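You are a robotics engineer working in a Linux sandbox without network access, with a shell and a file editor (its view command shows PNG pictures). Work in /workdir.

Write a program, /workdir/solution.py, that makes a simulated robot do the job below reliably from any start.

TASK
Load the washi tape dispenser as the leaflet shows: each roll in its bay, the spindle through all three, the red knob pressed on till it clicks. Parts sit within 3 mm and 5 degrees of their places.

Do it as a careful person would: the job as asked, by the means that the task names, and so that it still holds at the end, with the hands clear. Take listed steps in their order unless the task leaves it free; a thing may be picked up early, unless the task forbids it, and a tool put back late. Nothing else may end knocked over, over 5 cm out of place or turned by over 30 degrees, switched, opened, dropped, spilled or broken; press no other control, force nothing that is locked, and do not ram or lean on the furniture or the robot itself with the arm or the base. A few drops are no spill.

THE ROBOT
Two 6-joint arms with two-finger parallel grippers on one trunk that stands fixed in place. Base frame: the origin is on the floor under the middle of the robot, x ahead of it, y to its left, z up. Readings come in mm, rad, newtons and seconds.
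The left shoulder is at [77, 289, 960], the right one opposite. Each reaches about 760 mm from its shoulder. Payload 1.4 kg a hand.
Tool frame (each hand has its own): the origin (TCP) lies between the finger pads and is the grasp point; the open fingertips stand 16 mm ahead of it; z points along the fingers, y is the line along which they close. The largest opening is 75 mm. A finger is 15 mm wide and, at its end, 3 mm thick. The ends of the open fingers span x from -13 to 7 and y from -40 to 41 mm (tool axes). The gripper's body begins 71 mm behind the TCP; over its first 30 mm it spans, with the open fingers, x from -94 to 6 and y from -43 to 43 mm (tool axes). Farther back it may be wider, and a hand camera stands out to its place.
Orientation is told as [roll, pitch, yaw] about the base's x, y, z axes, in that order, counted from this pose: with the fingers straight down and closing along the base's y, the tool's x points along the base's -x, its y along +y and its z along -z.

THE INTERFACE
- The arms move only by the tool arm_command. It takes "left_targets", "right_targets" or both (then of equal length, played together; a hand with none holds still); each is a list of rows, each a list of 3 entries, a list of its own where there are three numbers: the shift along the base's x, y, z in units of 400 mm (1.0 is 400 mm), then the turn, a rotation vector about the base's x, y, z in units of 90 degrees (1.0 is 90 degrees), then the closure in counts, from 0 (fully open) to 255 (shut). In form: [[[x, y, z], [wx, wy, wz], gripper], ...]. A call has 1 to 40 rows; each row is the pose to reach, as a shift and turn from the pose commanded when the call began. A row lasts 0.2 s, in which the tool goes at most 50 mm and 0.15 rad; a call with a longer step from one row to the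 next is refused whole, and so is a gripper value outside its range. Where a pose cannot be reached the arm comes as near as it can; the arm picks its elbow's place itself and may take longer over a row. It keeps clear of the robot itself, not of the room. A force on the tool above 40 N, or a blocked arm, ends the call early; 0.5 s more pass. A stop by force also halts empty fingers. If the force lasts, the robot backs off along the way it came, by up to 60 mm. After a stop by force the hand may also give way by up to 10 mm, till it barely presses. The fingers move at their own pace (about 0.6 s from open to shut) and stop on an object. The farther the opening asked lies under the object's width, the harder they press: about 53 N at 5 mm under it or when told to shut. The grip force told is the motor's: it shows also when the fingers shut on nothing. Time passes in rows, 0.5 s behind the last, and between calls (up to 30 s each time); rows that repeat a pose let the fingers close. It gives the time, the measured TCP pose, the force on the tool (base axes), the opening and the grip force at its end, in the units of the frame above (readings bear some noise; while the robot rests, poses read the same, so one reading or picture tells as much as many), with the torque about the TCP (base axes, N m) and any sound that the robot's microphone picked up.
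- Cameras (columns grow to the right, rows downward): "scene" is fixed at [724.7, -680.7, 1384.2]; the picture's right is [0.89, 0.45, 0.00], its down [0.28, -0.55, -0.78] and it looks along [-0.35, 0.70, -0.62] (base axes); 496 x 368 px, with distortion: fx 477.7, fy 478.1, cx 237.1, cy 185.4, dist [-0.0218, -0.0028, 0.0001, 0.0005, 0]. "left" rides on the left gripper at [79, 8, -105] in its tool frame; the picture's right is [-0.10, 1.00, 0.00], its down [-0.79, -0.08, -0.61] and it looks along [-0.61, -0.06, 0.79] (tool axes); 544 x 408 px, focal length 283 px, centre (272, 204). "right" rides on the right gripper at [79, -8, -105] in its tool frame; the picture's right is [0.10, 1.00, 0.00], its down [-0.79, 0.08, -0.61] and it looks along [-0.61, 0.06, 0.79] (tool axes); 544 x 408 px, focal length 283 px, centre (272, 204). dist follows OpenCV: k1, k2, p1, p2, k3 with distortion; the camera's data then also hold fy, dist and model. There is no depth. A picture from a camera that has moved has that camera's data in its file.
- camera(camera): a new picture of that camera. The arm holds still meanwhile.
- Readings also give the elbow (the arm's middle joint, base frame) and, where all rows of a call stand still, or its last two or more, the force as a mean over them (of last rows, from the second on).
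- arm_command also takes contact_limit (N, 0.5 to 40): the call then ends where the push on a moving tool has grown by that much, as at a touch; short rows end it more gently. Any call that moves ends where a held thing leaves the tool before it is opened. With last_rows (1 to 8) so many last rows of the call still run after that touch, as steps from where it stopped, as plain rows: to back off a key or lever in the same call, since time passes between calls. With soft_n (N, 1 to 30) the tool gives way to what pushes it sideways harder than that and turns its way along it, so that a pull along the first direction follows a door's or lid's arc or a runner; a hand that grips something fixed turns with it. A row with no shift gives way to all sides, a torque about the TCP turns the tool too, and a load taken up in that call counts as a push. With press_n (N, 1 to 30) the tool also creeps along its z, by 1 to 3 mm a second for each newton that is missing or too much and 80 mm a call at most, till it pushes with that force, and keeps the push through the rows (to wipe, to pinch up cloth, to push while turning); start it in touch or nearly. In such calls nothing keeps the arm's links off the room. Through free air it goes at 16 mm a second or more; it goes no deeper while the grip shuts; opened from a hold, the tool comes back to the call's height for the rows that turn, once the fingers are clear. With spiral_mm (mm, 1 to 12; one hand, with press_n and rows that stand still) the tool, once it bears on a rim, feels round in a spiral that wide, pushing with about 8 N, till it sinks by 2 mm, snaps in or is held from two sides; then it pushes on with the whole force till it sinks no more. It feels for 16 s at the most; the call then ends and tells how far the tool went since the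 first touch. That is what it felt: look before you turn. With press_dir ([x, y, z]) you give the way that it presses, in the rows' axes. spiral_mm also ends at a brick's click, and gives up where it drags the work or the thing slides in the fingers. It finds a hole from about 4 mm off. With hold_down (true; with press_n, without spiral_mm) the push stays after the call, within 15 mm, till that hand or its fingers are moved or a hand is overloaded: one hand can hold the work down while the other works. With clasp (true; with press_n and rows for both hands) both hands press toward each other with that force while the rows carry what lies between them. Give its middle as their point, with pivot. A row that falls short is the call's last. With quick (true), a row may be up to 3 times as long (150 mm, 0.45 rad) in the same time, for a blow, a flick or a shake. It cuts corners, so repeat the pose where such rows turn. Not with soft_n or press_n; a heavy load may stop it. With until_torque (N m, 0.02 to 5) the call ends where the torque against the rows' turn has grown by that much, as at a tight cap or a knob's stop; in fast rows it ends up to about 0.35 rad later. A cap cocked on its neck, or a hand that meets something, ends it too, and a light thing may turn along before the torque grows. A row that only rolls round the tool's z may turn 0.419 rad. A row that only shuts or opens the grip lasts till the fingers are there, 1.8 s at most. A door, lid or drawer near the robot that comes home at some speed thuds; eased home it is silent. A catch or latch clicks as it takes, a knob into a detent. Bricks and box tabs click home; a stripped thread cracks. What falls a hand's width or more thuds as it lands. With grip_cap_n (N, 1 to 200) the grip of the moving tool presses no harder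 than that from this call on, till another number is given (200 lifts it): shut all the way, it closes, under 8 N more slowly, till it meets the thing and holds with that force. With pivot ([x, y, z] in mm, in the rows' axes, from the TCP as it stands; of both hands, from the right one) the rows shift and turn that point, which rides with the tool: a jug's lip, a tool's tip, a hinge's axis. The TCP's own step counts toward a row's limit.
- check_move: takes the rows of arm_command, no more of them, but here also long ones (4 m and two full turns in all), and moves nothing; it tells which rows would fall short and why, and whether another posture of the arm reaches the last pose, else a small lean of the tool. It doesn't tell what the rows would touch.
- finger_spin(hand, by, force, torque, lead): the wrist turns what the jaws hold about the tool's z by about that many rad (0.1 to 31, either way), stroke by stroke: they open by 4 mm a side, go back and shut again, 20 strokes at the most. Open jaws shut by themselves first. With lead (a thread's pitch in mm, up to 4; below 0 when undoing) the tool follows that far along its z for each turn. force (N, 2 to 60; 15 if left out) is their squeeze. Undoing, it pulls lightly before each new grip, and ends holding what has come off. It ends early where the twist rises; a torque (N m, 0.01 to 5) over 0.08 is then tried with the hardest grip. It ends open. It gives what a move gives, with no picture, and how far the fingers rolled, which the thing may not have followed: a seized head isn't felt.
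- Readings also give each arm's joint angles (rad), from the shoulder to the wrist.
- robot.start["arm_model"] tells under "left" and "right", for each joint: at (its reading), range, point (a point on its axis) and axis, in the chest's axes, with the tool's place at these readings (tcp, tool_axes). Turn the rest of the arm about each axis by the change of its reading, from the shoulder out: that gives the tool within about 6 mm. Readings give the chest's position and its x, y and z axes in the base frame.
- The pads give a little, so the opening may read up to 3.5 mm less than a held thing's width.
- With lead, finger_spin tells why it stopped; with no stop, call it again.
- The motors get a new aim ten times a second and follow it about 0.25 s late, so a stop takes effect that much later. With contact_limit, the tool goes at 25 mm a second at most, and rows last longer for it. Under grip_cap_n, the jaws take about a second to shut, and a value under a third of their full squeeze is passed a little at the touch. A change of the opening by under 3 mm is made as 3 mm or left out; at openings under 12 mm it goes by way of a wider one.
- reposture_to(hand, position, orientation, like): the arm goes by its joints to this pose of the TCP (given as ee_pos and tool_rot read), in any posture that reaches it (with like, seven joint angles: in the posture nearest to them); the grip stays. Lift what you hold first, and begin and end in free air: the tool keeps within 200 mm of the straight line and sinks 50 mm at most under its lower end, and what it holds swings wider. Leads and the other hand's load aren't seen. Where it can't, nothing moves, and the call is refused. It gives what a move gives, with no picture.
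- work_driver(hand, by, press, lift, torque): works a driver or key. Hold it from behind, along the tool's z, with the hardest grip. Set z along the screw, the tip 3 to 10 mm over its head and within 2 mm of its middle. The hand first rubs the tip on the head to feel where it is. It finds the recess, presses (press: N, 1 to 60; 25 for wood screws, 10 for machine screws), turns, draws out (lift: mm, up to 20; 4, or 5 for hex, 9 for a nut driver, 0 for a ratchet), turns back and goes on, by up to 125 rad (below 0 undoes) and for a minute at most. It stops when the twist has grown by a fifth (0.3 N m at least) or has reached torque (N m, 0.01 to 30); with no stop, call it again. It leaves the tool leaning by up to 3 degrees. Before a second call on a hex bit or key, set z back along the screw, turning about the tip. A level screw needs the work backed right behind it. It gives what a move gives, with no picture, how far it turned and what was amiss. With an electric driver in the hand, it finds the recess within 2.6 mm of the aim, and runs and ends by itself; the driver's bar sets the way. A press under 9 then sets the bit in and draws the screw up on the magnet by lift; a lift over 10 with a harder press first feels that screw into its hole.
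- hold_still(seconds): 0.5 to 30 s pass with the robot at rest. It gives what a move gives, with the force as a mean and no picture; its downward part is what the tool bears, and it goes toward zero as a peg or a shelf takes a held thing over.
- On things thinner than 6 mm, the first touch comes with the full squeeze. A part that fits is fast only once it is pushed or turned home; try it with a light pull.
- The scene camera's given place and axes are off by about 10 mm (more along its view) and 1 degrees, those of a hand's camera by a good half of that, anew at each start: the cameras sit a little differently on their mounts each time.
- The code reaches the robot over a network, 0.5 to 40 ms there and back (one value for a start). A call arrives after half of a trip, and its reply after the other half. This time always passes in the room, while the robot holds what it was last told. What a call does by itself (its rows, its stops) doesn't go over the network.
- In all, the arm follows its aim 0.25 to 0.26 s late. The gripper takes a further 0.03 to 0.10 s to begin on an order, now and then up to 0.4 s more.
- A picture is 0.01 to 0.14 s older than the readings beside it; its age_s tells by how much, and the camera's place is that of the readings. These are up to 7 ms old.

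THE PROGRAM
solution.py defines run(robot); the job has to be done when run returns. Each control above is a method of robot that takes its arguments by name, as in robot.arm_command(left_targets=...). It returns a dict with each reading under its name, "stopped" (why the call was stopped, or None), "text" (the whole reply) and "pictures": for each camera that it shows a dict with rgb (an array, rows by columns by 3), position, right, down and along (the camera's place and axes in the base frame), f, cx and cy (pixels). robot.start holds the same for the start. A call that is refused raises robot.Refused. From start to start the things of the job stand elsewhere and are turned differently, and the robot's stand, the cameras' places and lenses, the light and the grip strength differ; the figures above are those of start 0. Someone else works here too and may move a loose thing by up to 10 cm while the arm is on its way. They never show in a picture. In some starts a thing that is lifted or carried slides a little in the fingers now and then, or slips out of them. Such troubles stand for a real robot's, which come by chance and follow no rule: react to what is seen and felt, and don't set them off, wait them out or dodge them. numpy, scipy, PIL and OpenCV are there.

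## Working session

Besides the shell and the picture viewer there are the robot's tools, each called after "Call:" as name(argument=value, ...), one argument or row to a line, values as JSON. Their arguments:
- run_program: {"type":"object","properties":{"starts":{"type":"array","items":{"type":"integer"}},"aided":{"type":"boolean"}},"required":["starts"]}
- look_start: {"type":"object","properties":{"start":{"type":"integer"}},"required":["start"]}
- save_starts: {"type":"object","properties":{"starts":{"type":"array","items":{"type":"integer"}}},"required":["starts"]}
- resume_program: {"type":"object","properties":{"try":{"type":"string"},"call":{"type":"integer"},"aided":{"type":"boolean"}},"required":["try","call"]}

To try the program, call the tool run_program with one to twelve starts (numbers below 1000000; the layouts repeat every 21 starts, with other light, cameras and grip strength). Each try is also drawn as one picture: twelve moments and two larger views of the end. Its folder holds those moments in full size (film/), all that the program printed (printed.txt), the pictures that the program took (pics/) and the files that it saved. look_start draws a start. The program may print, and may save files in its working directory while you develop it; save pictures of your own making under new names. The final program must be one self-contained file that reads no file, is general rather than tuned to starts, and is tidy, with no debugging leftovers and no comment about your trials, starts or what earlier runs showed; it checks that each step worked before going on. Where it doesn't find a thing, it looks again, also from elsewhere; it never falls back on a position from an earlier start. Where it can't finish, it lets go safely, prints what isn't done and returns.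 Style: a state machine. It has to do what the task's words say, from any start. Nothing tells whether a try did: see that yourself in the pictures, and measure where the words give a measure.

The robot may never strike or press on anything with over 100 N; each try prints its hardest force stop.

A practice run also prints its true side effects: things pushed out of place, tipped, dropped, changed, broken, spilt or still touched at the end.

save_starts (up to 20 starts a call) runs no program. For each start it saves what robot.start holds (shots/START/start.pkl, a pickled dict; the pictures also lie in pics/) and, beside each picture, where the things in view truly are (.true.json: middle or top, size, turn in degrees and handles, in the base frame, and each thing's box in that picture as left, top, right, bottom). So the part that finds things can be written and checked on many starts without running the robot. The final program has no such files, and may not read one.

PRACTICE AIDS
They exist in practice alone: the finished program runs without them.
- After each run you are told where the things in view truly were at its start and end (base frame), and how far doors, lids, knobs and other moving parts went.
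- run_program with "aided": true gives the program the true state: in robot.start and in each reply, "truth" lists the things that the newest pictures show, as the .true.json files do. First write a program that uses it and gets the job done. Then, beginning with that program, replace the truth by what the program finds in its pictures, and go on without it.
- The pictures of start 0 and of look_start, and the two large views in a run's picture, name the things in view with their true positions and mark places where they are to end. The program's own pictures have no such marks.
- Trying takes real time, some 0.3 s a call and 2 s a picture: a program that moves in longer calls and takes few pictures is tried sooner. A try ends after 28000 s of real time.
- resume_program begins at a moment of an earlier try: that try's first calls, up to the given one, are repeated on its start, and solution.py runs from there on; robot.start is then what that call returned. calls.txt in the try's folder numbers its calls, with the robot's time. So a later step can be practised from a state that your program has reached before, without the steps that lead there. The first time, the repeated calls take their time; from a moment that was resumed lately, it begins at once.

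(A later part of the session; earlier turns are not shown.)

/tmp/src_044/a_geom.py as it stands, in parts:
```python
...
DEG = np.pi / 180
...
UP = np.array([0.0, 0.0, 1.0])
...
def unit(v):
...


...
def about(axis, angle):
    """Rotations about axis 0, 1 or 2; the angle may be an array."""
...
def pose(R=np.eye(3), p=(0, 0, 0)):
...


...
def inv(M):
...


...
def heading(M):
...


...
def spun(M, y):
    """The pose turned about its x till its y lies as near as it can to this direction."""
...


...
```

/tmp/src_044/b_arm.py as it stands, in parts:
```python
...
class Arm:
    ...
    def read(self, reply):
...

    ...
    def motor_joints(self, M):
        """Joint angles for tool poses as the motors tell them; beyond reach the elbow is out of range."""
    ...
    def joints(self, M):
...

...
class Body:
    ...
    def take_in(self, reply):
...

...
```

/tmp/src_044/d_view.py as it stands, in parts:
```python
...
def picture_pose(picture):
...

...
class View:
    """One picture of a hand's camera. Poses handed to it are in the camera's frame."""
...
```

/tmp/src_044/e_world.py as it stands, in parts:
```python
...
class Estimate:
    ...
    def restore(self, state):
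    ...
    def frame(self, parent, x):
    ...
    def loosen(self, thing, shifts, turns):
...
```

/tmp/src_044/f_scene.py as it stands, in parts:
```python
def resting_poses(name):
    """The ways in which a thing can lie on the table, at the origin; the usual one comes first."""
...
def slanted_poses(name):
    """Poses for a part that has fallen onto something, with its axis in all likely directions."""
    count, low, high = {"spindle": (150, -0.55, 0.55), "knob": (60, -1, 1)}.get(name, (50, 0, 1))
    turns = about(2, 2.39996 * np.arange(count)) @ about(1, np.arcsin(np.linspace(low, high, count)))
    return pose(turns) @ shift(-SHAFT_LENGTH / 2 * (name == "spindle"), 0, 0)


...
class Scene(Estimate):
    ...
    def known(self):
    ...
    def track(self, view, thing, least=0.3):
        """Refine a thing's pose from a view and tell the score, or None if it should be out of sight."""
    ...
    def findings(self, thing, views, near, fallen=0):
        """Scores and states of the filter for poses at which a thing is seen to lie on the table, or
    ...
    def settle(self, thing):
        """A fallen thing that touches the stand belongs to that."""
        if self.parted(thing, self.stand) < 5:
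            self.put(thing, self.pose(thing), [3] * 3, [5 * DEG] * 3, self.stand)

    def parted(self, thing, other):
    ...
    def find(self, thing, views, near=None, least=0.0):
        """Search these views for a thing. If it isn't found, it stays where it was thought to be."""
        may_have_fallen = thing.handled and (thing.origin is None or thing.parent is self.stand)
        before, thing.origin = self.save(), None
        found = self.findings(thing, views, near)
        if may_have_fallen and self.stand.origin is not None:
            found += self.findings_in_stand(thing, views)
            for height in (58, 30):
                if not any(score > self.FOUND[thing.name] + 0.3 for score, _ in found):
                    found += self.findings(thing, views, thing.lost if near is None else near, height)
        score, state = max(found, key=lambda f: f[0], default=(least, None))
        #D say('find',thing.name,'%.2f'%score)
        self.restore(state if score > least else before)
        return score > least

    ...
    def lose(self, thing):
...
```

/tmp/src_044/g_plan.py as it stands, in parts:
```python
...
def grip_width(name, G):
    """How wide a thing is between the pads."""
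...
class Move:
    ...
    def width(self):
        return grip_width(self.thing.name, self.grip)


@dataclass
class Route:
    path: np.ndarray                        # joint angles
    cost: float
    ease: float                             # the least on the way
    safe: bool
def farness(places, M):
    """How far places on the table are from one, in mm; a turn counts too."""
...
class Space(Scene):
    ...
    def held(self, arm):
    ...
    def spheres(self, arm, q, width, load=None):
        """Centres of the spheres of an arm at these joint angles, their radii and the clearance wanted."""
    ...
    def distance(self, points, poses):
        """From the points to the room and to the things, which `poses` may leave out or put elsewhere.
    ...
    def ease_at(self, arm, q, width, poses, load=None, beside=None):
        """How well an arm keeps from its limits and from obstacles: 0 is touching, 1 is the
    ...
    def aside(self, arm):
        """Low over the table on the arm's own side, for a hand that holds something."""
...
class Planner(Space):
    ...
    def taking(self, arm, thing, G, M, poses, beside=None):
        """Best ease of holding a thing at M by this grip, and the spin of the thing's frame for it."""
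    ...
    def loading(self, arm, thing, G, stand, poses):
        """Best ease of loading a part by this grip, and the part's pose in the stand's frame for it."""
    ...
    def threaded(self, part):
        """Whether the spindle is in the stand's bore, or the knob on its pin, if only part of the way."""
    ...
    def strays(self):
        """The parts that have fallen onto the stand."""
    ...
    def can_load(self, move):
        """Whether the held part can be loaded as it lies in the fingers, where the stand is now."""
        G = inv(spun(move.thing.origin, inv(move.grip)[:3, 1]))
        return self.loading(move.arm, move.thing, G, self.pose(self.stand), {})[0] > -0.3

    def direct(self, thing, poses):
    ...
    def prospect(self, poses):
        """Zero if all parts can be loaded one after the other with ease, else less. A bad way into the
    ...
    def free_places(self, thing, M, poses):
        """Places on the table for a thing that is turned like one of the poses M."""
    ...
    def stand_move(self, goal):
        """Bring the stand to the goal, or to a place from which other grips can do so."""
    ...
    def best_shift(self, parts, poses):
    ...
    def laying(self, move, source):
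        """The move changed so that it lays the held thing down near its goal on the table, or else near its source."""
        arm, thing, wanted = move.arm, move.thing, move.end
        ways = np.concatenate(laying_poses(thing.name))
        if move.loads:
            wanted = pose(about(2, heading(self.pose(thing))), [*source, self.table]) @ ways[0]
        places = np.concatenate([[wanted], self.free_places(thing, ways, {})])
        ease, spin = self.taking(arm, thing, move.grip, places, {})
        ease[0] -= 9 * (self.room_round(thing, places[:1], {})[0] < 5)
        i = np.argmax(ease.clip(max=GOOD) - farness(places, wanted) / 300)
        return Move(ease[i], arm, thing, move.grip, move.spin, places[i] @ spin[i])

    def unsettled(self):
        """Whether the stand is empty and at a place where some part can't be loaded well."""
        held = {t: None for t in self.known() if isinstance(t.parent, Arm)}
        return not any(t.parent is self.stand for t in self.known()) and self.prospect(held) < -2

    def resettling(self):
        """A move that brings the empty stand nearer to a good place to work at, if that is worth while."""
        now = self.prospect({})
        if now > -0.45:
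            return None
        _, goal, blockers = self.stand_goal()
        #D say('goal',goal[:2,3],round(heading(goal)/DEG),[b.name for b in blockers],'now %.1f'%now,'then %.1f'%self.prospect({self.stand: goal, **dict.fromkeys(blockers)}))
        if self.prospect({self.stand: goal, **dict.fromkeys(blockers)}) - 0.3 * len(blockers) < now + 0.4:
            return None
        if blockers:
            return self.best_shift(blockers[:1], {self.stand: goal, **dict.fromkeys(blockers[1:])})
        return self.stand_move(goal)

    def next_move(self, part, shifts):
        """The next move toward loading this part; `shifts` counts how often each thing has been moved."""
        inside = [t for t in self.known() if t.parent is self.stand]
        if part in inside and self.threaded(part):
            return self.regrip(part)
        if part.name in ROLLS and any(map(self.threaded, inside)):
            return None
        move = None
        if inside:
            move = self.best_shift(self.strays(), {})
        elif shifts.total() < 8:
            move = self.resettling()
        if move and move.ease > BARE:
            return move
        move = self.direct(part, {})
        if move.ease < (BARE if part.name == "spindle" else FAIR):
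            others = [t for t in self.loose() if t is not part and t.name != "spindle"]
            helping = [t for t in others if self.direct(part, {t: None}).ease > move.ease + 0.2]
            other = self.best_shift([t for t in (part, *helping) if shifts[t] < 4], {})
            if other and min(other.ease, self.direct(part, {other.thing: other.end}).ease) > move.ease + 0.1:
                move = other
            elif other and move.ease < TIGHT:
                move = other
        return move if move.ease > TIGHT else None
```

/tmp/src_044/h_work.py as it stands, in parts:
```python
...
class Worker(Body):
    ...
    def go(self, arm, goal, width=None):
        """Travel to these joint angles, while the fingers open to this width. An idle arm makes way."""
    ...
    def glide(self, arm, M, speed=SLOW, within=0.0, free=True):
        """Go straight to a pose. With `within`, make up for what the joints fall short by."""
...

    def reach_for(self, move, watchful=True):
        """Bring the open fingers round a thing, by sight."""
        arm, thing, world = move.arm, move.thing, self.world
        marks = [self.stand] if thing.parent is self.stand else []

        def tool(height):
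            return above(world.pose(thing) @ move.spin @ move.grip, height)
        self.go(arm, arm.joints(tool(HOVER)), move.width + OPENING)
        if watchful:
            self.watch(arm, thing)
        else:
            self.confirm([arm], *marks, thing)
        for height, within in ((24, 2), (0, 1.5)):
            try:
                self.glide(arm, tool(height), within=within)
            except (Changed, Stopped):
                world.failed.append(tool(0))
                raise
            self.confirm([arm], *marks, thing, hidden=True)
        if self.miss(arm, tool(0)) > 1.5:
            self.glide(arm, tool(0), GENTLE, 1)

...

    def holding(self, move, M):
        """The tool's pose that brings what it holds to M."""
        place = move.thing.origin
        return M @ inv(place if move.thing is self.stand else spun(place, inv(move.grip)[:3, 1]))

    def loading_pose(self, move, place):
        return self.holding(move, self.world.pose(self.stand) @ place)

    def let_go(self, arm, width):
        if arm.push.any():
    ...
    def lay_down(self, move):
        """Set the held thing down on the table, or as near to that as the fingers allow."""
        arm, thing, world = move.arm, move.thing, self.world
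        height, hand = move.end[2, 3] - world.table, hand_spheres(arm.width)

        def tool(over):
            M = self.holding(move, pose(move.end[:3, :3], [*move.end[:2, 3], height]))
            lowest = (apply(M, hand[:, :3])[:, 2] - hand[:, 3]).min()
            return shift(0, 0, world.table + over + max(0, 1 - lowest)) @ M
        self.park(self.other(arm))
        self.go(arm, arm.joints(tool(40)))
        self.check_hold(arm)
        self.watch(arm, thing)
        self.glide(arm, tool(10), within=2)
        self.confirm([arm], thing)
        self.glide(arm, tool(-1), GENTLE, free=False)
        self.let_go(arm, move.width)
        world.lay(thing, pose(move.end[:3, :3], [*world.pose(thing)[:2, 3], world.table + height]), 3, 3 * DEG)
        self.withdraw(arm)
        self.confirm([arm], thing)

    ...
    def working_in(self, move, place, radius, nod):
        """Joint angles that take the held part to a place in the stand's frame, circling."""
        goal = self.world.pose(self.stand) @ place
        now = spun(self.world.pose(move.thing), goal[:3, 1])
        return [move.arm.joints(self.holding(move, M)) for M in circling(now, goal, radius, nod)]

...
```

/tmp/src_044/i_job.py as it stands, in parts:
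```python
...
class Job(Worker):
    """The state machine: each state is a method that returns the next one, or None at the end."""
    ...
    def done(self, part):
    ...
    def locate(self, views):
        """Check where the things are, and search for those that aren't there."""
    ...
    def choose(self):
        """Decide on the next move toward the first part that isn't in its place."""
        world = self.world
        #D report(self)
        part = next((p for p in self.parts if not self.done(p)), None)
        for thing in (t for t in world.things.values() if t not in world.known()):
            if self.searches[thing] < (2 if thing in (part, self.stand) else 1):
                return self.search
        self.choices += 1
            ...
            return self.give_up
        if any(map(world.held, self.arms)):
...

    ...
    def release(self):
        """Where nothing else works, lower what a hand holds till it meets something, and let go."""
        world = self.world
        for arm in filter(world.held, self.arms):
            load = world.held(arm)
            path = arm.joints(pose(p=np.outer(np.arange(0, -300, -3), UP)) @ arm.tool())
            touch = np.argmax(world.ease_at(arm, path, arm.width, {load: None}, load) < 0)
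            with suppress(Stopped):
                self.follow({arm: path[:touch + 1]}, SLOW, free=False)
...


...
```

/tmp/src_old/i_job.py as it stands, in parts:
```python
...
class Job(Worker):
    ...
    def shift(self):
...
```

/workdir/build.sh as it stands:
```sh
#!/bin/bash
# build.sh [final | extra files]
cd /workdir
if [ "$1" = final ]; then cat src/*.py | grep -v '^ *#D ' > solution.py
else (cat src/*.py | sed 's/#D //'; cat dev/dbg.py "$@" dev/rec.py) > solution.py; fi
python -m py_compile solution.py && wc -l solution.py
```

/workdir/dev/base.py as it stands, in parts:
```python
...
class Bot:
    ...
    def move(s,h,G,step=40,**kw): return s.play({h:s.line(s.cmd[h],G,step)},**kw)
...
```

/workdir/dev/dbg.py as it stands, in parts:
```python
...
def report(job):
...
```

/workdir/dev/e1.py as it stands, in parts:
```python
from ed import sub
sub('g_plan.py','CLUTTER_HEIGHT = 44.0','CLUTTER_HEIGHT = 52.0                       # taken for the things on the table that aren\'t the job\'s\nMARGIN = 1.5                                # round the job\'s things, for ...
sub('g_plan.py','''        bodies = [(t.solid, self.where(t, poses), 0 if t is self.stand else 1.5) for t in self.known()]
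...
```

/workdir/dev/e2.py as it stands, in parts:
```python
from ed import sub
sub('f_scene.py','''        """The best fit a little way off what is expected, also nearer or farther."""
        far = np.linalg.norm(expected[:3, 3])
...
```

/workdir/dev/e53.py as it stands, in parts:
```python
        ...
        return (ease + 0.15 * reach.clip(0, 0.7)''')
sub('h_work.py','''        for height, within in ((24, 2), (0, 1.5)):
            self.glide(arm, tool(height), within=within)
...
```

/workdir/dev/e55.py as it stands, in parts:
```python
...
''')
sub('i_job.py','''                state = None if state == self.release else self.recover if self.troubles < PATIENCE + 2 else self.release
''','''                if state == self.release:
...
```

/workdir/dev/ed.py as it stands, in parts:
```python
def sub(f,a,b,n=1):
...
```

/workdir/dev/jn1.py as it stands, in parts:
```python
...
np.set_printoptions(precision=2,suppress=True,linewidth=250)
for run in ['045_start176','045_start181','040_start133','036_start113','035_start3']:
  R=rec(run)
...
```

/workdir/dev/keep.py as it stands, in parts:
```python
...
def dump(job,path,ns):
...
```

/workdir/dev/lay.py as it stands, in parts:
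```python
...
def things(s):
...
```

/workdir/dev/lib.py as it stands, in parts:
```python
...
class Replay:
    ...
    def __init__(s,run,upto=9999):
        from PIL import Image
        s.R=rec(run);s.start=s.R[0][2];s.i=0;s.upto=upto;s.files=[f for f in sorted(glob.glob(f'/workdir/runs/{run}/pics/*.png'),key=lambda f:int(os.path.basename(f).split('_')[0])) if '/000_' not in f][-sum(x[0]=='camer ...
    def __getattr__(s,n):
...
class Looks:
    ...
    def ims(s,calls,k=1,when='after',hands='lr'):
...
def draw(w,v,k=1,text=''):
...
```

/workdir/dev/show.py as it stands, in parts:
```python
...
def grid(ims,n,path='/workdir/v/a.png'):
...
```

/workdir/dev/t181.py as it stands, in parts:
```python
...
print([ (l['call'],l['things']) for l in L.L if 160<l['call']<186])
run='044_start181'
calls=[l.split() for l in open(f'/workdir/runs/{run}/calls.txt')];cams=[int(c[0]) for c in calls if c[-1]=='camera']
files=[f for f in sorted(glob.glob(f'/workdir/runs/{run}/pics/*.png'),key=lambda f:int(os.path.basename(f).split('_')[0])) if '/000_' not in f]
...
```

```bash
cd /workdir/dev; cat ed.py; cat > e46.py <<'E'
from ed import sub
# laying by the real grip
sub('g_plan.py','''        return grip_width(self.thing.name, self.grip)
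''','''        return grip_width(self.thing.name, self.grip)

    @property
    def hold(self):
        """The grip as it has turned out, while the thing is in the hand."""
        place = self.thing.origin
        return inv(place if self.thing.name == "stand" else spun(place, inv(self.grip)[:3, 1]))
''')
sub('g_plan.py','''        G = inv(spun(move.thing.origin, inv(move.grip)[:3, 1]))
        return self.loading(move.arm, move.thing, G, self.pose(self.stand), {})[0] > -0.3
''','''        return self.loading(move.arm, move.thing, move.hold, self.pose(self.stand), {})[0] > -0.3
''')
sub('g_plan.py','''        ease, spin = self.taking(arm, thing, move.grip, places, {})
''','''        ease, spin = self.taking(arm, thing, move.hold, places, {})
''')
sub('h_work.py','''    def holding(self, move, M):
        """The tool's pose that brings what it holds to M."""
        place = move.thing.origin
        return M @ inv(place if move.thing is self.stand else spun(place, inv(move.grip)[:3, 1]))

    def loading_pose(self, move, place):
        return self.holding(move, self.world.pose(self.stand) @ place)
''','''    def loading_pose(self, move, place):
        """The tool's pose that brings what it holds to a place in the stand's frame."""
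        return self.world.pose(self.stand) @ place @ move.hold
''')
sub('h_work.py','''            M = self.holding(move, pose(move.end[:3, :3], [*move.end[:2, 3], height]))
''','''            M = pose(move.end[:3, :3], [*move.end[:2, 3], height]) @ move.hold
''')
sub('h_work.py','''move.arm.joints(self.holding(move, M)) for M''','''move.arm.joints(M @ move.hold) for M''')
# a descent that fails is noted
sub('h_work.py','''    def reach_for(self, move, watchful=True):''','''    def descend(self, arm, M, goal, within):
        """Glide to a pose on the way down to `goal`. If that fails, plans keep off the goal from now on."""
        try:
            self.glide(arm, M, within=within)
        except (Changed, Stopped):
            self.world.failed.append(goal)
            raise

    def reach_for(self, move, watchful=True):''')
sub('h_work.py','''            try:
                self.glide(arm, tool(height), within=within)
            except (Changed, Stopped):
                world.failed.append(tool(0))
                raise
''','''            self.descend(arm, tool(height), tool(0), within)
''')
sub('h_work.py','''        self.glide(arm, tool(10), within=2)
''','''        self.descend(arm, tool(10), tool(0), 2)
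''')
# the slanting stand
sub('f_scene.py','''    """Poses for a part that has fallen onto something, with its axis in all likely directions."""
''','''    """Poses for a thing that has fallen onto something, with its axis in all likely directions."""
    if name == "stand":
        return np.array(resting_poses(name)[0])
''')
sub('f_scene.py','''        """A fallen thing that touches the stand belongs to that."""
        if self.parted(thing, self.stand) < 5:
''','''        """A fallen part that touches the stand belongs to that."""
        if thing is not self.stand and self.parted(thing, self.stand) < 5:
''')
sub('f_scene.py','''        if may_have_fallen and self.stand.origin is not None:
''','''        if may_have_fallen and thing is self.stand:
            found += self.findings(thing, views, thing.lost, 10)
        elif may_have_fallen and self.stand.origin is not None:
''')
sub('g_plan.py','''        if self.prospect({self.stand: goal, **dict.fromkeys(blockers)}) - 0.3 * len(blockers) < now + 0.4:
            return None
''','''        then = self.prospect({self.stand: goal, **dict.fromkeys(blockers)}) - 0.3 * len(blockers)
        if then < now + 0.4 or not blockers and farness(goal, self.pose(self.stand)) < 9:
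            return None
''')
sub('g_plan.py','''    def next_move(self, part, shifts):''','''    def righting(self):
        """A move that takes the stand off what it has fallen onto, to the nearest free place."""
        M = self.pose(self.stand)
        places = self.free_places(self.stand, pose(about(2, heading(M) + np.arange(-30, 31, 15) * DEG)), {})
        return self.stand_move(places[farness(places, M).argmin()])

    def next_move(self, part, shifts):''')
sub('g_plan.py','''            move = self.best_shift(self.strays(), {})
''','''            move = self.best_shift(self.strays(), {})
        elif self.pose(self.stand)[2, 2] < np.cos(3 * DEG):
            return self.righting()
''')
E
PYTHONPATH=.:$PYTHONPATH python e46.py; grep -n "holding" ../src/*.py *.py | head; sed -n 1,136p ../src/a_geom.py | grep -n "^def \|^[A-Z_]* =" 
```

```text
def sub(f,a,b,n=1):
    s=open('/workdir/src/'+f).read();assert s.count(a)>=1,(f,a);assert n==0 or s.count(a)==n,(f,a,s.count(a));open('/workdir/src/'+f,'w').write(s.replace(a,b))
../src/g_plan.py:295:        """Best ease of holding a thing at M by this grip, and the spin of the thing's frame for it."""
e46.py:19:sub('h_work.py','''    def holding(self, move, M):
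e46.py:25:        return self.holding(move, self.world.pose(self.stand) @ place)
e46.py:30:sub('h_work.py','''            M = self.holding(move, pose(move.end[:3, :3], [*move.end[:2, 3], height]))
e46.py:33:sub('h_work.py','''move.arm.joints(self.holding(move, M)) for M''','''move.arm.joints(M @ move.hold) for M''')
r2.py:16:trial('021_start29',70,lambda j:j.go(j.right,j.right.joints(j.holding(j.move,shift(0,0,40)@j.move.end))))
x3.py:7:    gl=left.joints(job.holding(move,S@move.end));gr=right.joints(pose(p=-9*ax)@right.tool())
x4.py:6:    gl=left.joints(job.holding(move,S@move.end));gr=right.joints(pose(p=-9*ax)@right.tool())
23:DEG = np.pi / 180
24:HANDS = ("left", "right")
25:UP = np.array([0.0, 0.0, 1.0])
26:FINGERS_DOWN = np.diag([-1.0, 1.0, -1.0])
31:def unit(v):
36:def wrap(angle):
40:def rot(vector):
44:def rotvec(R):
48:def about(axis, angle):
60:def pose(R=np.eye(3), p=(0, 0, 0)):
67:def shift(x, y, z):
71:def inv(M):
76:def apply(M, points):
80:def twist(d):
84:def untwist(M):
88:def gap(A, B):
94:def heading(M):
98:def line(A, B, step, turn=0.1):
105:def circle(radius, n, first=0.0, last=None):
110:def circling(A, B, radius, nod, turns=2):
117:def above(tool, height):
122:def between(at, marks, rows):
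127:def spun(M, y):
133:def hand_turn(azimuth, tilt, roll=0.0):
```

```bash
cd /workdir/dev; export OMP_NUM_THREADS=1 OPENBLAS_NUM_THREADS=1; cat > e47.py <<'E'
from ed import sub
sub('g_plan.py','''        """A move that takes the stand off what it has fallen onto, to the nearest free place."""
        M = self.pose(self.stand)
        places = self.free_places(self.stand, pose(about(2, heading(M) + np.arange(-30, 31, 15) * DEG)), {})
        return self.stand_move(places[farness(places, M).argmin()])
''','''        """A move that takes the stand off what it has fallen onto, to a free place on its lower side."""
        M = self.pose(self.stand)
        places = self.free_places(self.stand, pose(about(2, heading(M) + np.arange(-30, 31, 15) * DEG)), {})
        return self.stand_move(places[farness(places, shift(*50 * unit(M[:2, 2]), 0) @ M).argmin()])
''')
sub('g_plan.py','''        elif self.pose(self.stand)[2, 2] < np.cos(3 * DEG):
            return self.righting()
''','')
sub('g_plan.py','''        inside = [t for t in self.known() if t.parent is self.stand]
        if part in inside and self.threaded(part):
''','''        inside = [t for t in self.known() if t.parent is self.stand]
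        if part is self.stand:
            return self.righting()
        if part in inside and self.threaded(part):
''')
sub('g_plan.py','''    def unsettled(self):''','''    def askew(self):
        """Whether the stand has come to lie on something."""
        return self.stand in self.known() and not self.stand.parent and self.pose(self.stand)[2, 2] < np.cos(3 * DEG)

    def unsettled(self):''')
sub('i_job.py','''        part = next((p for p in self.parts if not self.done(p)), None)
''','''        part = self.stand if world.askew() else next((p for p in self.parts if not self.done(p)), None)
''')
sub('i_job.py','''        """Where nothing else works, lower what a hand holds till it meets something, and let go."""
        world = self.world
        for arm in filter(world.held, self.arms):
            load = world.held(arm)
            path = arm.joints(pose(p=np.outer(np.arange(0, -300, -3), UP)) @ arm.tool())
            touch = np.argmax(world.ease_at(arm, path, arm.width, {load: None}, load) < 0)
''','''        """Where nothing else works, lower what a hand holds over the table till it meets something, and let go."""
        world = self.world
        for arm in filter(world.held, self.arms):
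            load = world.held(arm)
            with suppress(Changed, Stopped):
                self.go(arm, world.aside(arm))
            path = arm.joints(pose(p=np.outer(np.arange(0, -300, -3), UP)) @ arm.tool())
            centres, radii, _ = world.spheres(arm, path, arm.width, load)
            touch = np.argmax((world.distance(centres, {load: None}) < radii).any(1))
''')
E
PYTHONPATH=.:$PYTHONPATH python e47.py; cat > t176.py <<'E'
import os;os.environ['D']='1'
from lib import *
import json
from PIL import Image
STATE['dir']='/tmp';STATE['out']=open(os.devnull,'w')
job=Job(Replay('045_start176',31))
try: job.run()
except End: pass
STATE['out']=sys.stdout
w=job.world;left,right=job.arms;report(job)
run='044_start176'
calls=[l.split() for l in open(f'/workdir/runs/{run}/calls.txt')];cams=[int(c[0]) for c in calls if c[-1]=='camera']
files=[f for f in sorted(glob.glob(f'/workdir/runs/{run}/pics/*.png'),key=lambda f:int(os.path.basename(f).split('_')[0])) if '/000_' not in f]
F=dict(zip(cams,files))
def pic(c):
    f=F[c];p=json.load(open(f[:-3]+'json'));p['rgb']=np.array(Image.open(f).convert('RGB'));a=left if 'left' in f else right
    a.q=a.motor_joints(picture_pose(p)@inv(a.given_mount));return p,a
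left.width=right.width=75;V=[]
for cs in [(50,51),(53,),(55,)]:
    P=[pic(c) for c in cs];V+=[View(p,a,job.arms) for p,a in P]
w.lose(w.stand);t=time.time()
job.locate(V);print('time',time.time()-t);report(job);print(w.pose(w.stand),np.arccos(w.pose(w.stand)[2,2])*57,w.askew())
m=w.next_move(w.stand,Counter());print(m.ease,m.arm.hand,m.end[:2,3],heading(m.end)*57)
grid([draw(w,v) for v in V],2)
E
python t176.py 2>&1 | cut -c1-200
```

```text
 32 world sta(460,60,734|-59) tea(434,165,746|167) pin(605,-81,744|-151) yel(316,47,749|127) spi(536,-185,760|126) kno(393,28,745|-75) table 736.2
 32     loosen stand left [-7.  -4.5 10.4 -0.5  8.8  3.4]
 32     loosen stand left [-7.  -4.5 10.4 -0.5  8.8  3.4]
 32     loosen stand left [-7.  -4.5 10.4 -0.5  8.8  3.4]
 32     loosen stand left [-7.  -4.5 10.4 -0.5  8.8  3.4]
 32     loosen stand left [-7.  -4.5 10.4 -0.5  8.8  3.4]
 32     loosen stand left [-7.  -4.5 10.4 -0.5  8.8  3.4]
 32     loosen stand right [-3.  -4.6 11.6 -0.2  8.1  2.4]
 32     loosen stand right [-3.  -4.6 11.6 -0.2  8.1  2.4]
 32     loosen stand right [-3.  -4.6 11.6 -0.2  8.1  2.4]
 32     loosen stand right [-3.  -4.6 11.6 -0.2  8.1  2.4]
 32     loosen stand right [-3.  -4.6 11.6 -0.2  8.1  2.4]
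 32     loosen stand right [-3.  -4.6 11.6 -0.2  8.1  2.4]
 32   finding stand 0 0.25 [462.  75. 736.] [ 0.5 -0.9 -0. ] [4.9 0.  4.3 0. ]
 32     loosen stand left [ -0.6 -10.7   9.7  -0.1   8.9   1.8]
 32     loosen stand left [ -0.6 -10.7   9.7  -0.1   8.9   1.8]
 32     loosen stand left [ -0.6 -10.7   9.7  -0.1   8.9   1.8]
 32     loosen stand left [ -0.6 -10.7   9.7  -0.1   8.9   1.8]
 32     loosen stand left [ -0.6 -10.7   9.7  -0.1   8.9   1.8]
 32     loosen stand left [ -0.6 -10.7   9.7  -0.1   8.9   1.8]
 32     loosen stand right [-2.7 -4.9 11.6 -0.2  8.1  2.3]
 32     loosen stand right [-2.7 -4.9 11.6 -0.2  8.1  2.3]
 32     loosen stand right [-2.7 -4.9 11.6 -0.2  8.1  2.3]
 32     loosen stand right [-2.7 -4.9 11.6 -0.2  8.1  2.3]
 32     loosen stand right [-2.7 -4.9 11.6 -0.2  8.1  2.3]
 32     loosen stand right [-2.7 -4.9 11.6 -0.2  8.1  2.3]
 32   finding stand 0 0.25 [462.  76. 736.] [ 0.5 -0.9 -0. ] [4.3 0.  4.8 0. ]
 32   finding stand 10 0.56 [456.  76. 747.] [ 0.6 -0.8 -0.2] [6.3 6.  6.7 6.2]
 32   finding stand 10 0.56 [455.  76. 747.] [ 0.6 -0.8 -0.2] [6.3 6.  6.7 6.2]
 32 find stand 0.56
 32 judge teal [6.8 6.6 5.5]
 32 judge pink [5.4 5.2 5.3 5. ]
 32 judge yellow [4.5]
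 32   finding yellow 0 0.43 [317.  49. 750.] [-0. -0. -1.] [4.5]
 32 find yellow 0.43
 32 judge spindle [4.2 7.  6.2]
 32 judge knob [5.2 7.3]
 32   finding knob 0 0.59 [394.  28. 746.] [-0. -0. -1.] [7.3 5.4]
 32   finding knob 0 0.41 [391.  26. 751.] [ 0.8  0.6 -0. ] [5.8 3.9]
 32 find knob 0.59
time 10.155852556228638
 32 world sta(455,75,746|-55) tea(434,165,747|166) pin(606,-81,744|177) yel(316,47,749|172) spi(536,-185,760|126) kno(393,28,745|-101) table 736.6
[[  0.6   0.8   0.1 455.7]
 [ -0.8   0.6  -0.1  75.8]
 [ -0.2  -0.    1.  746.9]
 [  0.    0.    0.    1. ]] 9.018084774221075 True
1.7 left [480.  40.] -55.641888136017336
```

View /workdir/v/a.png

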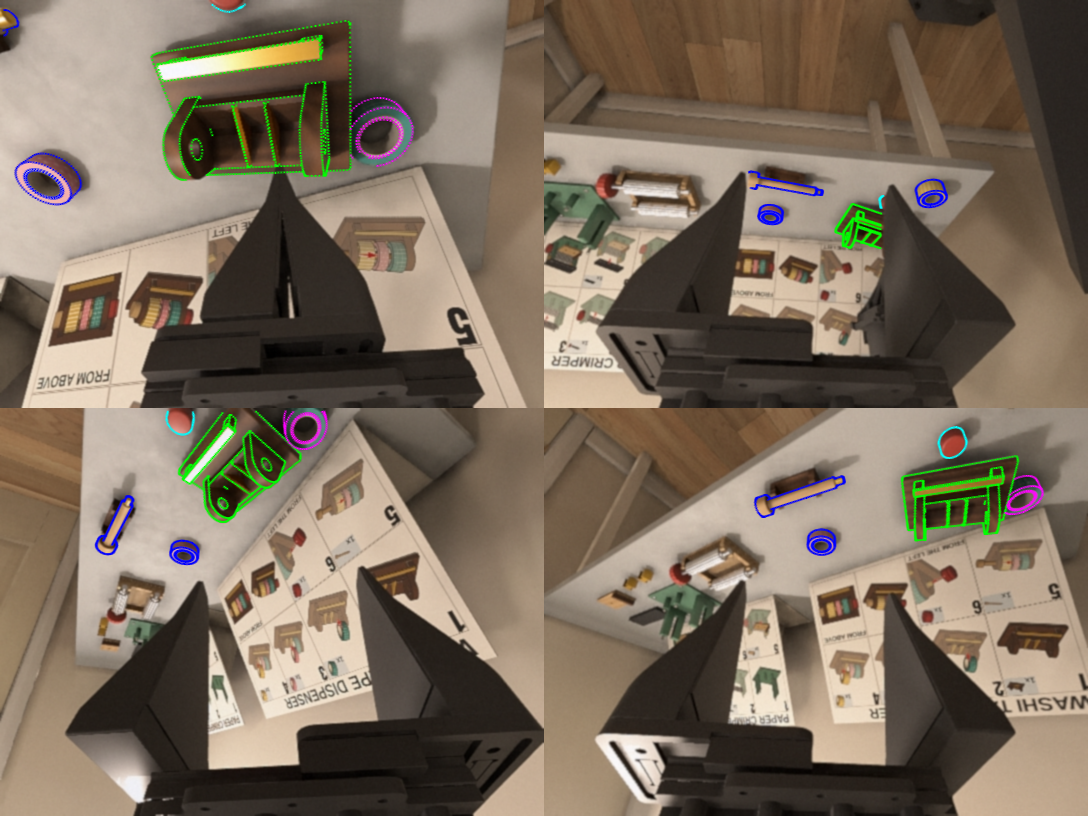

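```bash
cd /workdir/dev; export OMP_NUM_THREADS=1 OPENBLAS_NUM_THREADS=1; cat keep.py; cat > mk176.py <<'E'
import os;os.environ['D']='1'
from lib import *
import keep
STATE['dir']='/tmp';STATE['out']=open(os.devnull,'w')
job=Job(Replay('045_start176',31))
try: job.run()
except End: pass
job.robot=None;job.views=[]
keep.dump(job,'/workdir/runs/045_start176/state_031.pkl',globals())
E
python mk176.py; cat > k176.py <<'E'


def _run(robot):
    job=restore(robot,'045_start176',31);job.take_in(robot.start)
    for a in job.arms: a.aim,a.push,a.moves_since_stop=a.q,np.zeros(3),0
    job.left.closure=255;job.world.lose(job.stand)
    job.survey=job.recover;job.run()
run=_run
E
cd ..; ./build.sh dev/k176.py
```

```text
import pickle
NS={}
def new(name): return NS[name].__new__(NS[name])
def dump(job,path,ns):
    class P(pickle.Pickler):
        def reducer_override(s,o):
            c=type(o)
            if not isinstance(o,type) and ns.get(c.__name__) is c and c.__name__ not in("Rotation","ConvexHull","Counter"):
                d=dict(o.__dict__)
                if c.__name__=='View': d['cache']={}
                if 'robot' in d: d['robot']=None;d['views']=[]
                if 'hands' in d: d['hands']={}
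                return new,(c.__name__,),d
            return NotImplemented
    with open(path,'wb') as f: P(f).dump(job)
def load(path,ns):
    NS.update(ns);return pickle.load(open(path,'rb'))
2451 solution.py
```

Call:
resume_program(
  try="044_start176",
  call=49,
  aided=true,
)

```text
start 176: the program ran to its end; ended at 590 s after 300 calls; force stops 0; side effects: none; picture: runs/046_start176/film.png
truly, at the start (base frame, mm): dispenser stand middle [510.0, 46.0, 772.0], turned -55.0 degrees; teal washi roll middle [434.0, 163.0, 750.0], turned 47.0 degrees; pink washi roll middle [605.0, -83.0, 748.0], turned 3.0 degrees; yellow washi roll middle [317.0, 46.0, 753.0], turned 117.0 degrees; spindle middle [501.0, -140.0, 764.0], turned -54.0 degrees; red end knob middle [394.0, 26.0, 749.0], turned -73.0 degrees; spindle rest middle [505.0, -145.0, 752.0], turned -54.0 degrees; dispenser leaflet middle [652.0, 129.0, 880.0], turned -45.0 degrees
truly, at the end (base frame, mm): dispenser stand middle [458.0, 61.0, 772.0], turned -60.0 degrees; teal washi roll middle [452.0, 89.0, 783.0], turned 30.0 degrees; pink washi roll middle [464.0, 68.0, 783.0], turned 30.0 degrees; yellow washi roll middle [477.0, 44.0, 783.0], turned -150.0 degrees; spindle middle [467.0, 63.0, 783.0], turned -150.0 degrees; red end knob middle [435.0, 118.0, 783.0], turned 30.0 degrees; spindle rest middle [505.0, -145.0, 752.0], turned -53.0 degrees; dispenser leaflet middle [652.0, 129.0, 880.0], turned -45.0 degrees
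```

```bash
cd /workdir/dev; export OMP_NUM_THREADS=1 OPENBLAS_NUM_THREADS=1; ./sum.sh 046; cat > mk181.py <<'E'
import os;os.environ['D']='1'
from lib import *
import keep,json
from PIL import Image
STATE['dir']='/tmp';STATE['out']=open(os.devnull,'w')
job=Job(Replay('045_start181',175))
try: job.run()
except End: pass
STATE['out']=sys.stdout
w=job.world;left,right=job.arms;report(job)
run='044_start181'
calls=[l.split() for l in open(f'/workdir/runs/{run}/calls.txt')];cams=[int(c[0]) for c in calls if c[-1]=='camera']
files=[f for f in sorted(glob.glob(f'/workdir/runs/{run}/pics/*.png'),key=lambda f:int(os.path.basename(f).split('_')[0])) if '/000_' not in f]
F=dict(zip(cams,files))
def pic(c):
    f=F[c];p=json.load(open(f[:-3]+'json'));p['rgb']=np.array(Image.open(f).convert('RGB'));a=left if 'left' in f else right
    a.q=a.motor_joints(picture_pose(p)@inv(a.given_mount));return p,a
sp=w.things['spindle'];st=w.stand
w.loosen(st,(3,3,.1),(0,0,2*DEG))
for cs in [(170,),(173,174),(176,177),(182,183),(188,189),(194,195),(200,201),(207,208)]:
    P=[pic(c) for c in cs];V=[View(p,a,job.arms) for p,a in P]
    sc=[w.track(v,t) for v in V for t in (st,sp)]
print(w.can_load(job.move),job.move.hold)
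m=w.laying(job.move,job.source);print(m.ease,m.end[:3,3],heading(m.end)*57,job.source)
job.robot=None;job.views=[]
keep.dump(job,'/workdir/runs/045_start181/state_206.pkl',globals())
E
python mk181.py; cat > k181.py <<'E'


def _run(robot):
    job=restore(robot,'045_start181',206);job.take_in(robot.start)
    for a in job.arms: a.aim,a.push,a.moves_since_stop=a.q,np.zeros(3),0
    job.setbacks=1
    job.survey=job.search;job.run()
run=_run
E
```

```text
--- 046_start176
~~~~~~~~~~~~~~~~~~~~~~~~ {stand 0.56} {yellow 0.44} {knob 0.59}
37 stand left 1.7 [480. 40.] {spindle 0.59}~~ {spindle 0.57}
63 stand left 1.7 [460. 60.] {spindle 0.59} {spindle 0.56} {knob 0.68}
88 teal left 1.7 [340. 120.] {spindle 0.58}~ {spindle 0.58}
111 teal left 2.0 load {spindle 0.58} {knob 0.64}~ {spindle 0.62}... rel[-0.7 -0.5 1.1]
144 pink right 0.9 load...~ rel[0.1 -0.1 0.]
184 yellow left 1.2 load {spindle 0.56} {knob 0.74}~~... rel[-0.5 -1.3 1.5]
222 spindle right 2.1 load~.. i102/0:0.2 i85/1.0:-4.6 i55/0:0.9 i20/0:1.2 i0/1.0:0.1
268 knob left 2.2 load {knob 0.70}~~... eng2.5:-0.6 p20 <315 'heard: snap']>
 tea[-0.5 0.1 -0.3] 0.3 pin[-0.7 -0.1 -0.4] 0.2 yel[-0.4 -0.2 -0.3] 0.3 spi[0.6 -0.2 0.5] 0.6 kno[0.9 0.3 0.2] 0.1 | end cpu 87 pics 122
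176 world sta(480,78,737|-39) tea(465,103,780|-39) pin(485,86,780|-39) yel(504,70,781|-39) spi(492,-39,801|138) kno(337,254,747|-141) table 738.5
176     loosen spindle left [-1.2  0.7 -0.8  0.   3.4  0.4]
False [[ 1.   0.  -0.  -4.1]
 [ 0.  -1.  -0.  -0.4]
 [-0.  -0.  -1.   6.3]
 [ 0.   0.   0.   1. ]]
1.6227899863303927 [ 540.  -111.8  752.3] 89.5353906273091 [452.1  -1.7]
```

```bash
cd /workdir; ./build.sh dev/k181.py
```

```text
2451 solution.py
```

Call:
resume_program(
  try="044_start181",
  call=206,
  aided=true,
)

```text
start 181: the program ran to its end; ended at 643 s after 170 calls; force stops 0; side effects: none; picture: runs/047_start181/film.png
truly, at the start (base frame, mm): dispenser stand middle [547.0, 69.0, 772.0], turned 41.0 degrees; teal washi roll middle [429.0, 178.0, 750.0], turned -144.0 degrees; pink washi roll middle [276.0, 226.0, 748.0], turned 136.0 degrees; yellow washi roll middle [330.0, 76.0, 753.0], turned -165.0 degrees; spindle middle [452.0, -5.0, 764.0], turned -41.0 degrees; red end knob middle [339.0, 251.0, 749.0], turned 152.0 degrees; spindle rest middle [456.0, -9.0, 752.0], turned -41.0 degrees; dispenser leaflet middle [617.0, 235.0, 880.0], turned -45.0 degrees; red-wheeled roller middle [665.0, -184.0, 767.0], turned 105.0 degrees; roller rest middle [680.0, -154.0, 754.0], turned -45.0 degrees; plain fluted roller middle [703.0, -132.0, 767.0], turned 87.0 degrees
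truly, at the end (base frame, mm): dispenser stand middle [481.0, 76.0, 772.0], turned -41.0 degrees; teal washi roll middle [466.0, 101.0, 783.0], turned -130.0 degrees; pink washi roll middle [484.0, 85.0, 783.0], turned 49.0 degrees; yellow washi roll middle [505.0, 68.0, 783.0], turned -131.0 degrees; spindle middle [489.0, 82.0, 783.0], turned -131.0 degrees; red end knob middle [441.0, 123.0, 783.0], turned -131.0 degrees; dispenser leaflet middle [617.0, 235.0, 880.0], turned -45.0 degrees; spindle rest middle [456.0, -9.0, 752.0], turned -41.0 degrees
fetch: the spindle isn't where it was expected
fetch: the spindle isn't where it was expected
```

```bash
cd /workdir; dev/sum.sh 047; grep -v " pic " runs/047_start181/log.txt | cut -c1-170 | head -90
```

```text
--- 047_start181
{teal 0.74} {pink 0.70} {yellow 0.69} go213:-2.6~
225 spindle right 0.7 load~ (233r spi0.14) !!233 the spindle isn't where it was expected!!~~ {spindle 0.55} {knob 0.60} {yellow 0.73}
246 spindle right 0.2 load~ (249l spi0.30) (252r spi0.20) !!252 the spindle isn't where it was expected!!~ {spindle 0.52} {knob 0.62} {yellow 0.71}
265 spindle right 0.2 load go265:0.4... i102/0:0.4 i85/1.0:-3.6 i55/0:0.3 i20/0:2.2 i0/1.0:-0.4
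322 knob left 2.0 load go322:0.6 {knob 0.63}~~.. eng2.5:0.0 p20 <360 'heard: snap']>
 tea[0.7 0.1 -0.8] 0.2 pin[-0. 0.1 -0.4] 0.4 yel[-1. -0.1 -0.3] 0.8 spi[0.6 -0.2 0.4] 0.2 kno[1. 0.2 0.1] 0.3 | end cpu 43 pics 67
206 == STATE search
208 go left 1 2.0
210 judge stand [6.8 6.7]
210 judge teal [8.1 8.5]
210 judge pink [7.  8.9]
210 judge yellow [7.5 8.5]
210 judge knob []
210 go left 1 2.0
212 go left 1 2.0
213 judge teal [8.2]
213   finding teal 0 0.15 [535. 169. 762.] [-0.8  0.6  0. ] [ 5.4 -1.5 -0.5]
213 judge teal [8.  8.5 8.3]
213 find teal 0.74
213 judge pink [7.4]
213 judge pink [7.  8.9 7.5]
213 find pink 0.70
213 judge yellow [7.1]
213 judge yellow [7.4 8.5 7.1]
213 find yellow 0.69
213 == STATE choose
213 world sta(482,79,737|-40) tea(467,103,780|-40) pin(485,88,780|-39) yel(506,70,780|-40) spi(611,-31,828|139) kno(337,254,747|-142) table 738.2
213 == STATE go_on
213 == STATE set_down
213 go right 2 -2.6
216     loosen spindle right [ 1.4 -0.6  0.8  0.1  1.9 -0. ]
217   glide right 0 miss 2.1 [ 0.2  1.3 -1.6]
218   glide right 1 miss 2.1 [1.5 0.5 1.3]
219   glide right 2 miss 4.8 [-1.9 -1.6 -4.1]
220   glide right 3 miss 1.2 [-0.3  1.   0.5]
222   glide right 0 miss 2.2 [ 1.  -1.3 -1.4]
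224   glide right 0 miss 3.5 [ 0.5 -0.5  3.4]
225 == STATE choose
225 world sta(481,79,737|-40) tea(467,103,780|-40) pin(485,88,780|-39) yel(505,71,780|-40) spi(539,-111,752|90) kno(337,254,747|-141) table 738.2
225 == STATE fetch spindle right 0.7 load
225 go right 2 0.8
228     loosen spindle left [ 1.   0.5 -1.2 -0.2  0.5  4.3]
229   glide right 0 miss 3.9 [-1.7  0.3 -3.4]
230   glide right 1 miss 2.2 [-1.3  0.5 -1.8]
231   glide right 2 miss 2.2 [-1.4  0.4 -1.6]
232   glide right 3 miss 1.7 [ 0.9 -0.4  1.3]
233 TROUBLE the spindle isn't where it was expected
233 == STATE recover
234   glide right 0 miss 1.7 [0.8 0.6 1.4]
234 == STATE search
236 go left 1 2.0
238 go right 1 1.4
240 judge stand [7.4 7.5 4.9]
240 judge teal [8.2 8.2 5.8]
240 judge pink [8.4 8.6 7.9]
240 judge yellow [8.3 8.4 7.5]
240     loosen spindle right [-0.7 -0.8  1.5  0.  -2.1 -3.9]
240 judge spindle [4.5 4.9 4.1 3.5]
240   finding spindle 0 0.42 [ 538. -111.  752.] [-0.   1.  -0.1] [4.8 4.6 3.9 3.5]
240     loosen spindle left [ 0.4  3.9 -3.4  0.3  0.4  3. ]
240   finding spindle 0 0.40 [ 539. -109.  758.] [-0.  1. -0.] [4.5 4.4 4.1 3.2]
240 find spindle 0.55
240 judge knob [7.1]
240   finding knob 0 0.60 [338. 255. 747.] [ 0.  0. -1.] [7.1]
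240 find knob 0.60
240 go left 1 2.0
242 go left 1 2.0
243 go right 1 2.0
245 go right 1 1.9
246 judge teal [8.8 6.8]
246 judge pink [7.5 7.4]
246 judge yellow [6.9 7.1]
246   finding yellow 0 0.61 [522.  88. 762.] [-0.8  0.6  0. ] [7.2]
246 judge yellow [8.3 8.4 7.5 7.2 7.5]
246 find yellow 0.73
246 == STATE choose
246 world sta(481,79,737|-40) tea(466,103,780|-39) pin(485,88,780|-39) yel(505,71,780|-39) spi(539,-111,751|90) kno(337,254,747|-141) table 738.2
246 == STATE fetch spindle right 0.2 load
246 go right 1 0.9
249     loosen spindle left [ 0.5  0.9 -1.4 -0.2  0.8  4.8]
250   glide right 0 miss 2.0 [0.9 1.7 0.3]
251   glide right 1 miss 0.8 [-0.1  0.8  0.3]
252 TROUBLE the spindle isn't where it was expected
252 == STATE recover
253   glide right 0 miss 2.3 [-2.1  0.4  0.7]
253 == STATE search
255 go left 1 2.0
257 go right 1 1.7
259 judge stand [7.3 7.6 5. ]
259 judge teal [8.  8.2 5.6]
259 judge pink [8.4 8.7 7.8]
259 judge yellow [7.8 8.6 7.5]
259     loosen spindle right [ 0.4 -0.1  2.  -0.2 -2.  -5.2]
259 judge spindle [3.4 5.1 3.7 3.7]
259   finding spindle 0 0.40 [ 535. -110.  752.] [-0.   1.  -0.1] [5.  3.5 3.7 3.8]
259   finding spindle 0 0.39 [ 535. -107.  762.] [-0.  1. -0.] [4.7 3.7 4.  3.2]
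```

```bash
cd /workdir/dev; export OMP_NUM_THREADS=1 OPENBLAS_NUM_THREADS=1; cat > t47.py <<'E'
from lib import *
L=Looks('047_181');print([(l['call'],l['pic'],l['hands']) for l in L.L][:12])
grid(L.ims([225,228,233,249,252],1),4)
E
python t47.py; grep -n "pic.*spindle" ../runs/047_start181/log.txt | head -20
```

```text
[(216, 6, ['right', 'left']), (221, 7, ['right']), (225, 8, ['right']), (228, 10, ['right', 'left']), (233, 11, ['right']), (249, 19, ['right', 'left']), (252, 20, ['right']), (269, 28, ['right', 'left']), (272, 29, ['right']), (277, 30, ['right']), (284, 31, ['right']), (288, 33, ['right', 'left'])]
26:216     pic 6 r spindle 0.47 LOW
31:216     pic 6 l spindle 0.65 
37:221     pic 7 r spindle 0.45 LOW
40:225     pic 8 r spindle 0.53 
45:228     pic 10 r spindle 0.51 
51:228     pic 10 l spindle 0.40 LOW
57:233     pic 11 r spindle 0.14 LOW
91:249     pic 19 r spindle 0.51 
97:249     pic 19 l spindle 0.30 LOW
101:252     pic 20 r spindle 0.20 LOW
134:269     pic 28 r spindle 0.51 
139:269     pic 28 l spindle 0.42 LOW
143:272     pic 29 r spindle 0.60 
148:277     pic 30 r spindle 0.46 LOW
155:284     pic 31 r spindle 0.45 LOW
159:288     pic 33 r spindle 0.60 
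164:288     pic 33 l spindle 0.58 
169:292     pic 35 l spindle 0.70 
170:292     pic 35 r spindle 0.52 
177:298     pic 37 l spindle 0.68 
```

View /workdir/v/a.png

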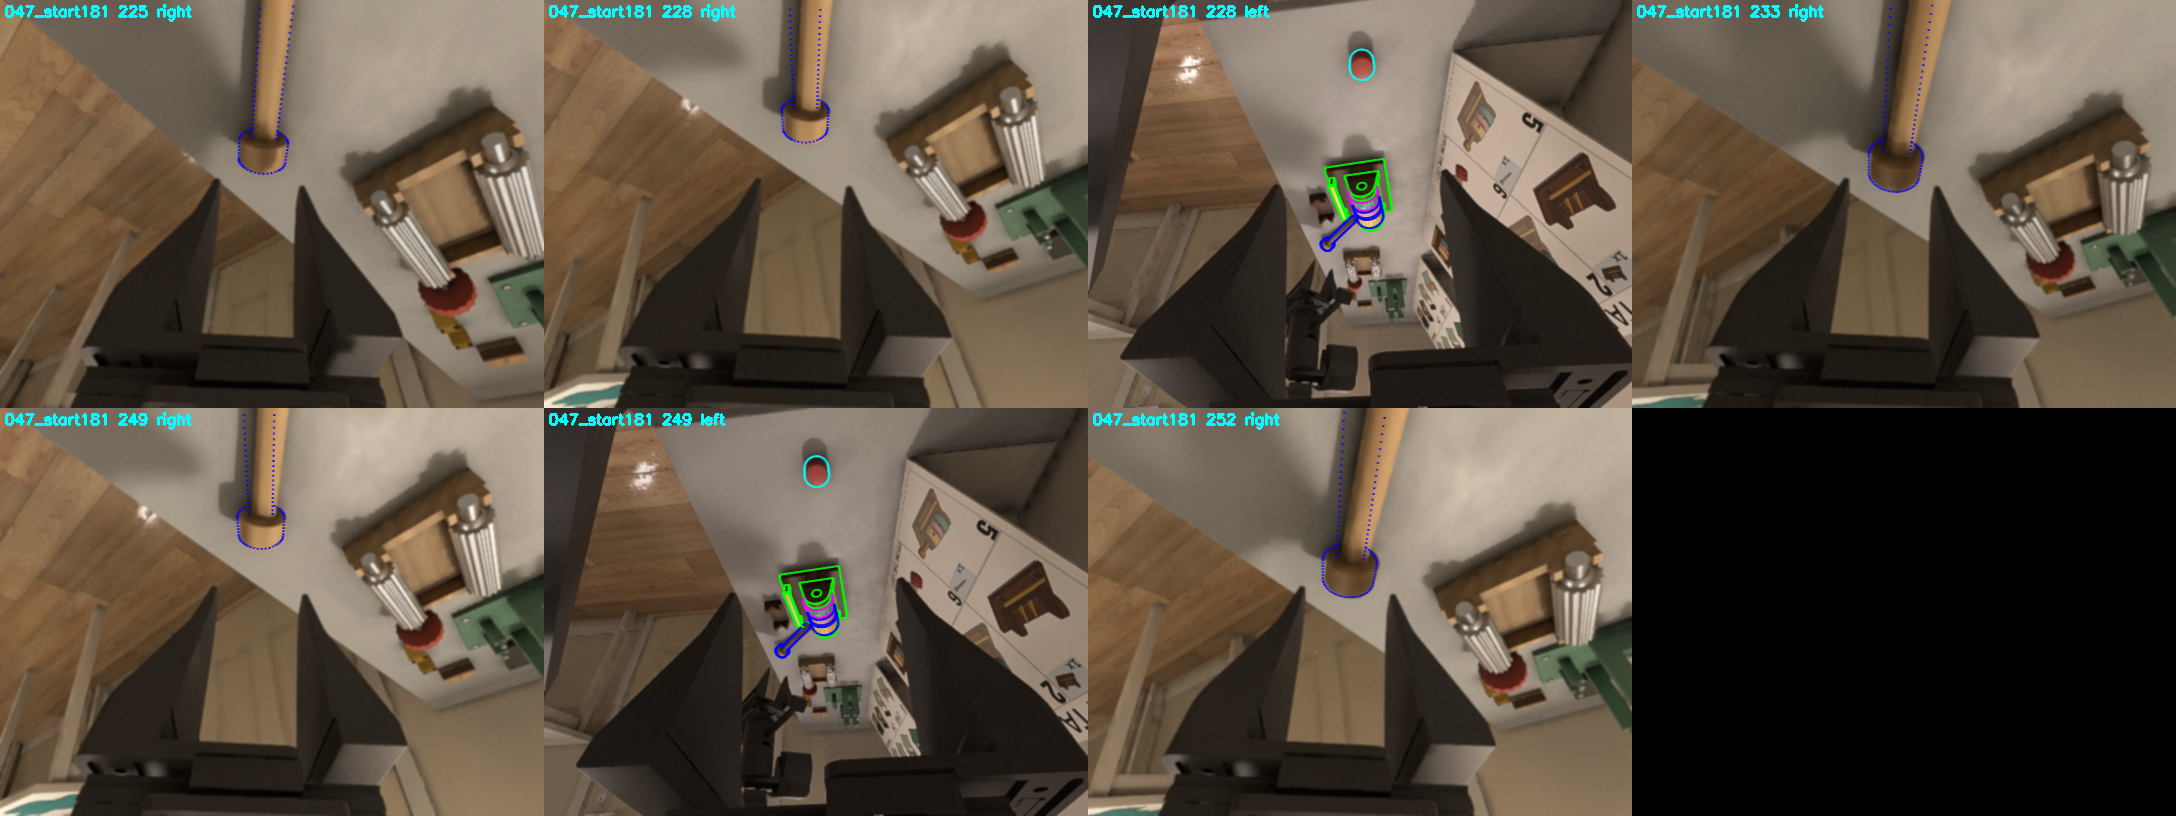

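```bash
cd /workdir/dev; cat > cnt.py <<'E'
import glob,re
from collections import Counter
C=Counter();ex=[]
for f in sorted(glob.glob('/workdir/runs/0[34]*/log.txt')):
    best={};last=None;loos=None;L=open(f).read().split('\n')
    for i,l in enumerate(L):
        p=l.split()
        if len(p)<3: continue
        if p[1]=='loosen': loos=(p[0],p[2],p[3],l[l.index('['):]);continue
        if p[1]=='pic':
            key=(p[0],p[2],p[4]);s=float(p[5])
            if loos and loos[0]==p[0] and loos[1]==p[4] and s<=0.42 and s>0 and best.get(key,0)>s:
                C[p[4]]+=1;ex.append(f"{f[14:26]} {p[0]} {p[3]} {p[4]} {s} after {best[key]} {re.sub(' +',' ',loos[3])}")
            best[key]=max(s,best.get(key,0))
        loos=None
print(C,len(glob.glob('/workdir/runs/0[34]*/log.txt')));print('\n'.join(ex[::max(1,len(ex)//25)]))
E
python cnt.py
```

```text
Counter({'spindle': 6, 'teal': 1}) 84
031_start10/ 405 r spindle 0.26 after 0.65 [ 0.1 0.1 -0.4 0.1 6.5 0.1]
032_start94/ 238 r spindle 0.32 after 0.57 [ 0.1 -0.1 0.1 0.1 -2.1 -0.3]
036_start121 55 r teal 0.42 after 0.78 [ 0.1 -0.4 0.6 -0.2 3.7 0.1]
040_start136 213 r spindle 0.32 after 0.6 [ 3.8 -0.2 -1.3 0. -1.3 0. ]
040_start136 219 r spindle 0.31 after 0.62 [ 2.6 0.4 -1.1 -0. -2. 0. ]
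047_start181 228 l spindle 0.4 after 0.51 [ 1. 0.5 -1.2 -0.2 0.5 4.3]
047_start181 249 l spindle 0.3 after 0.51 [ 0.5 0.9 -1.4 -0.2 0.8 4.8]
```

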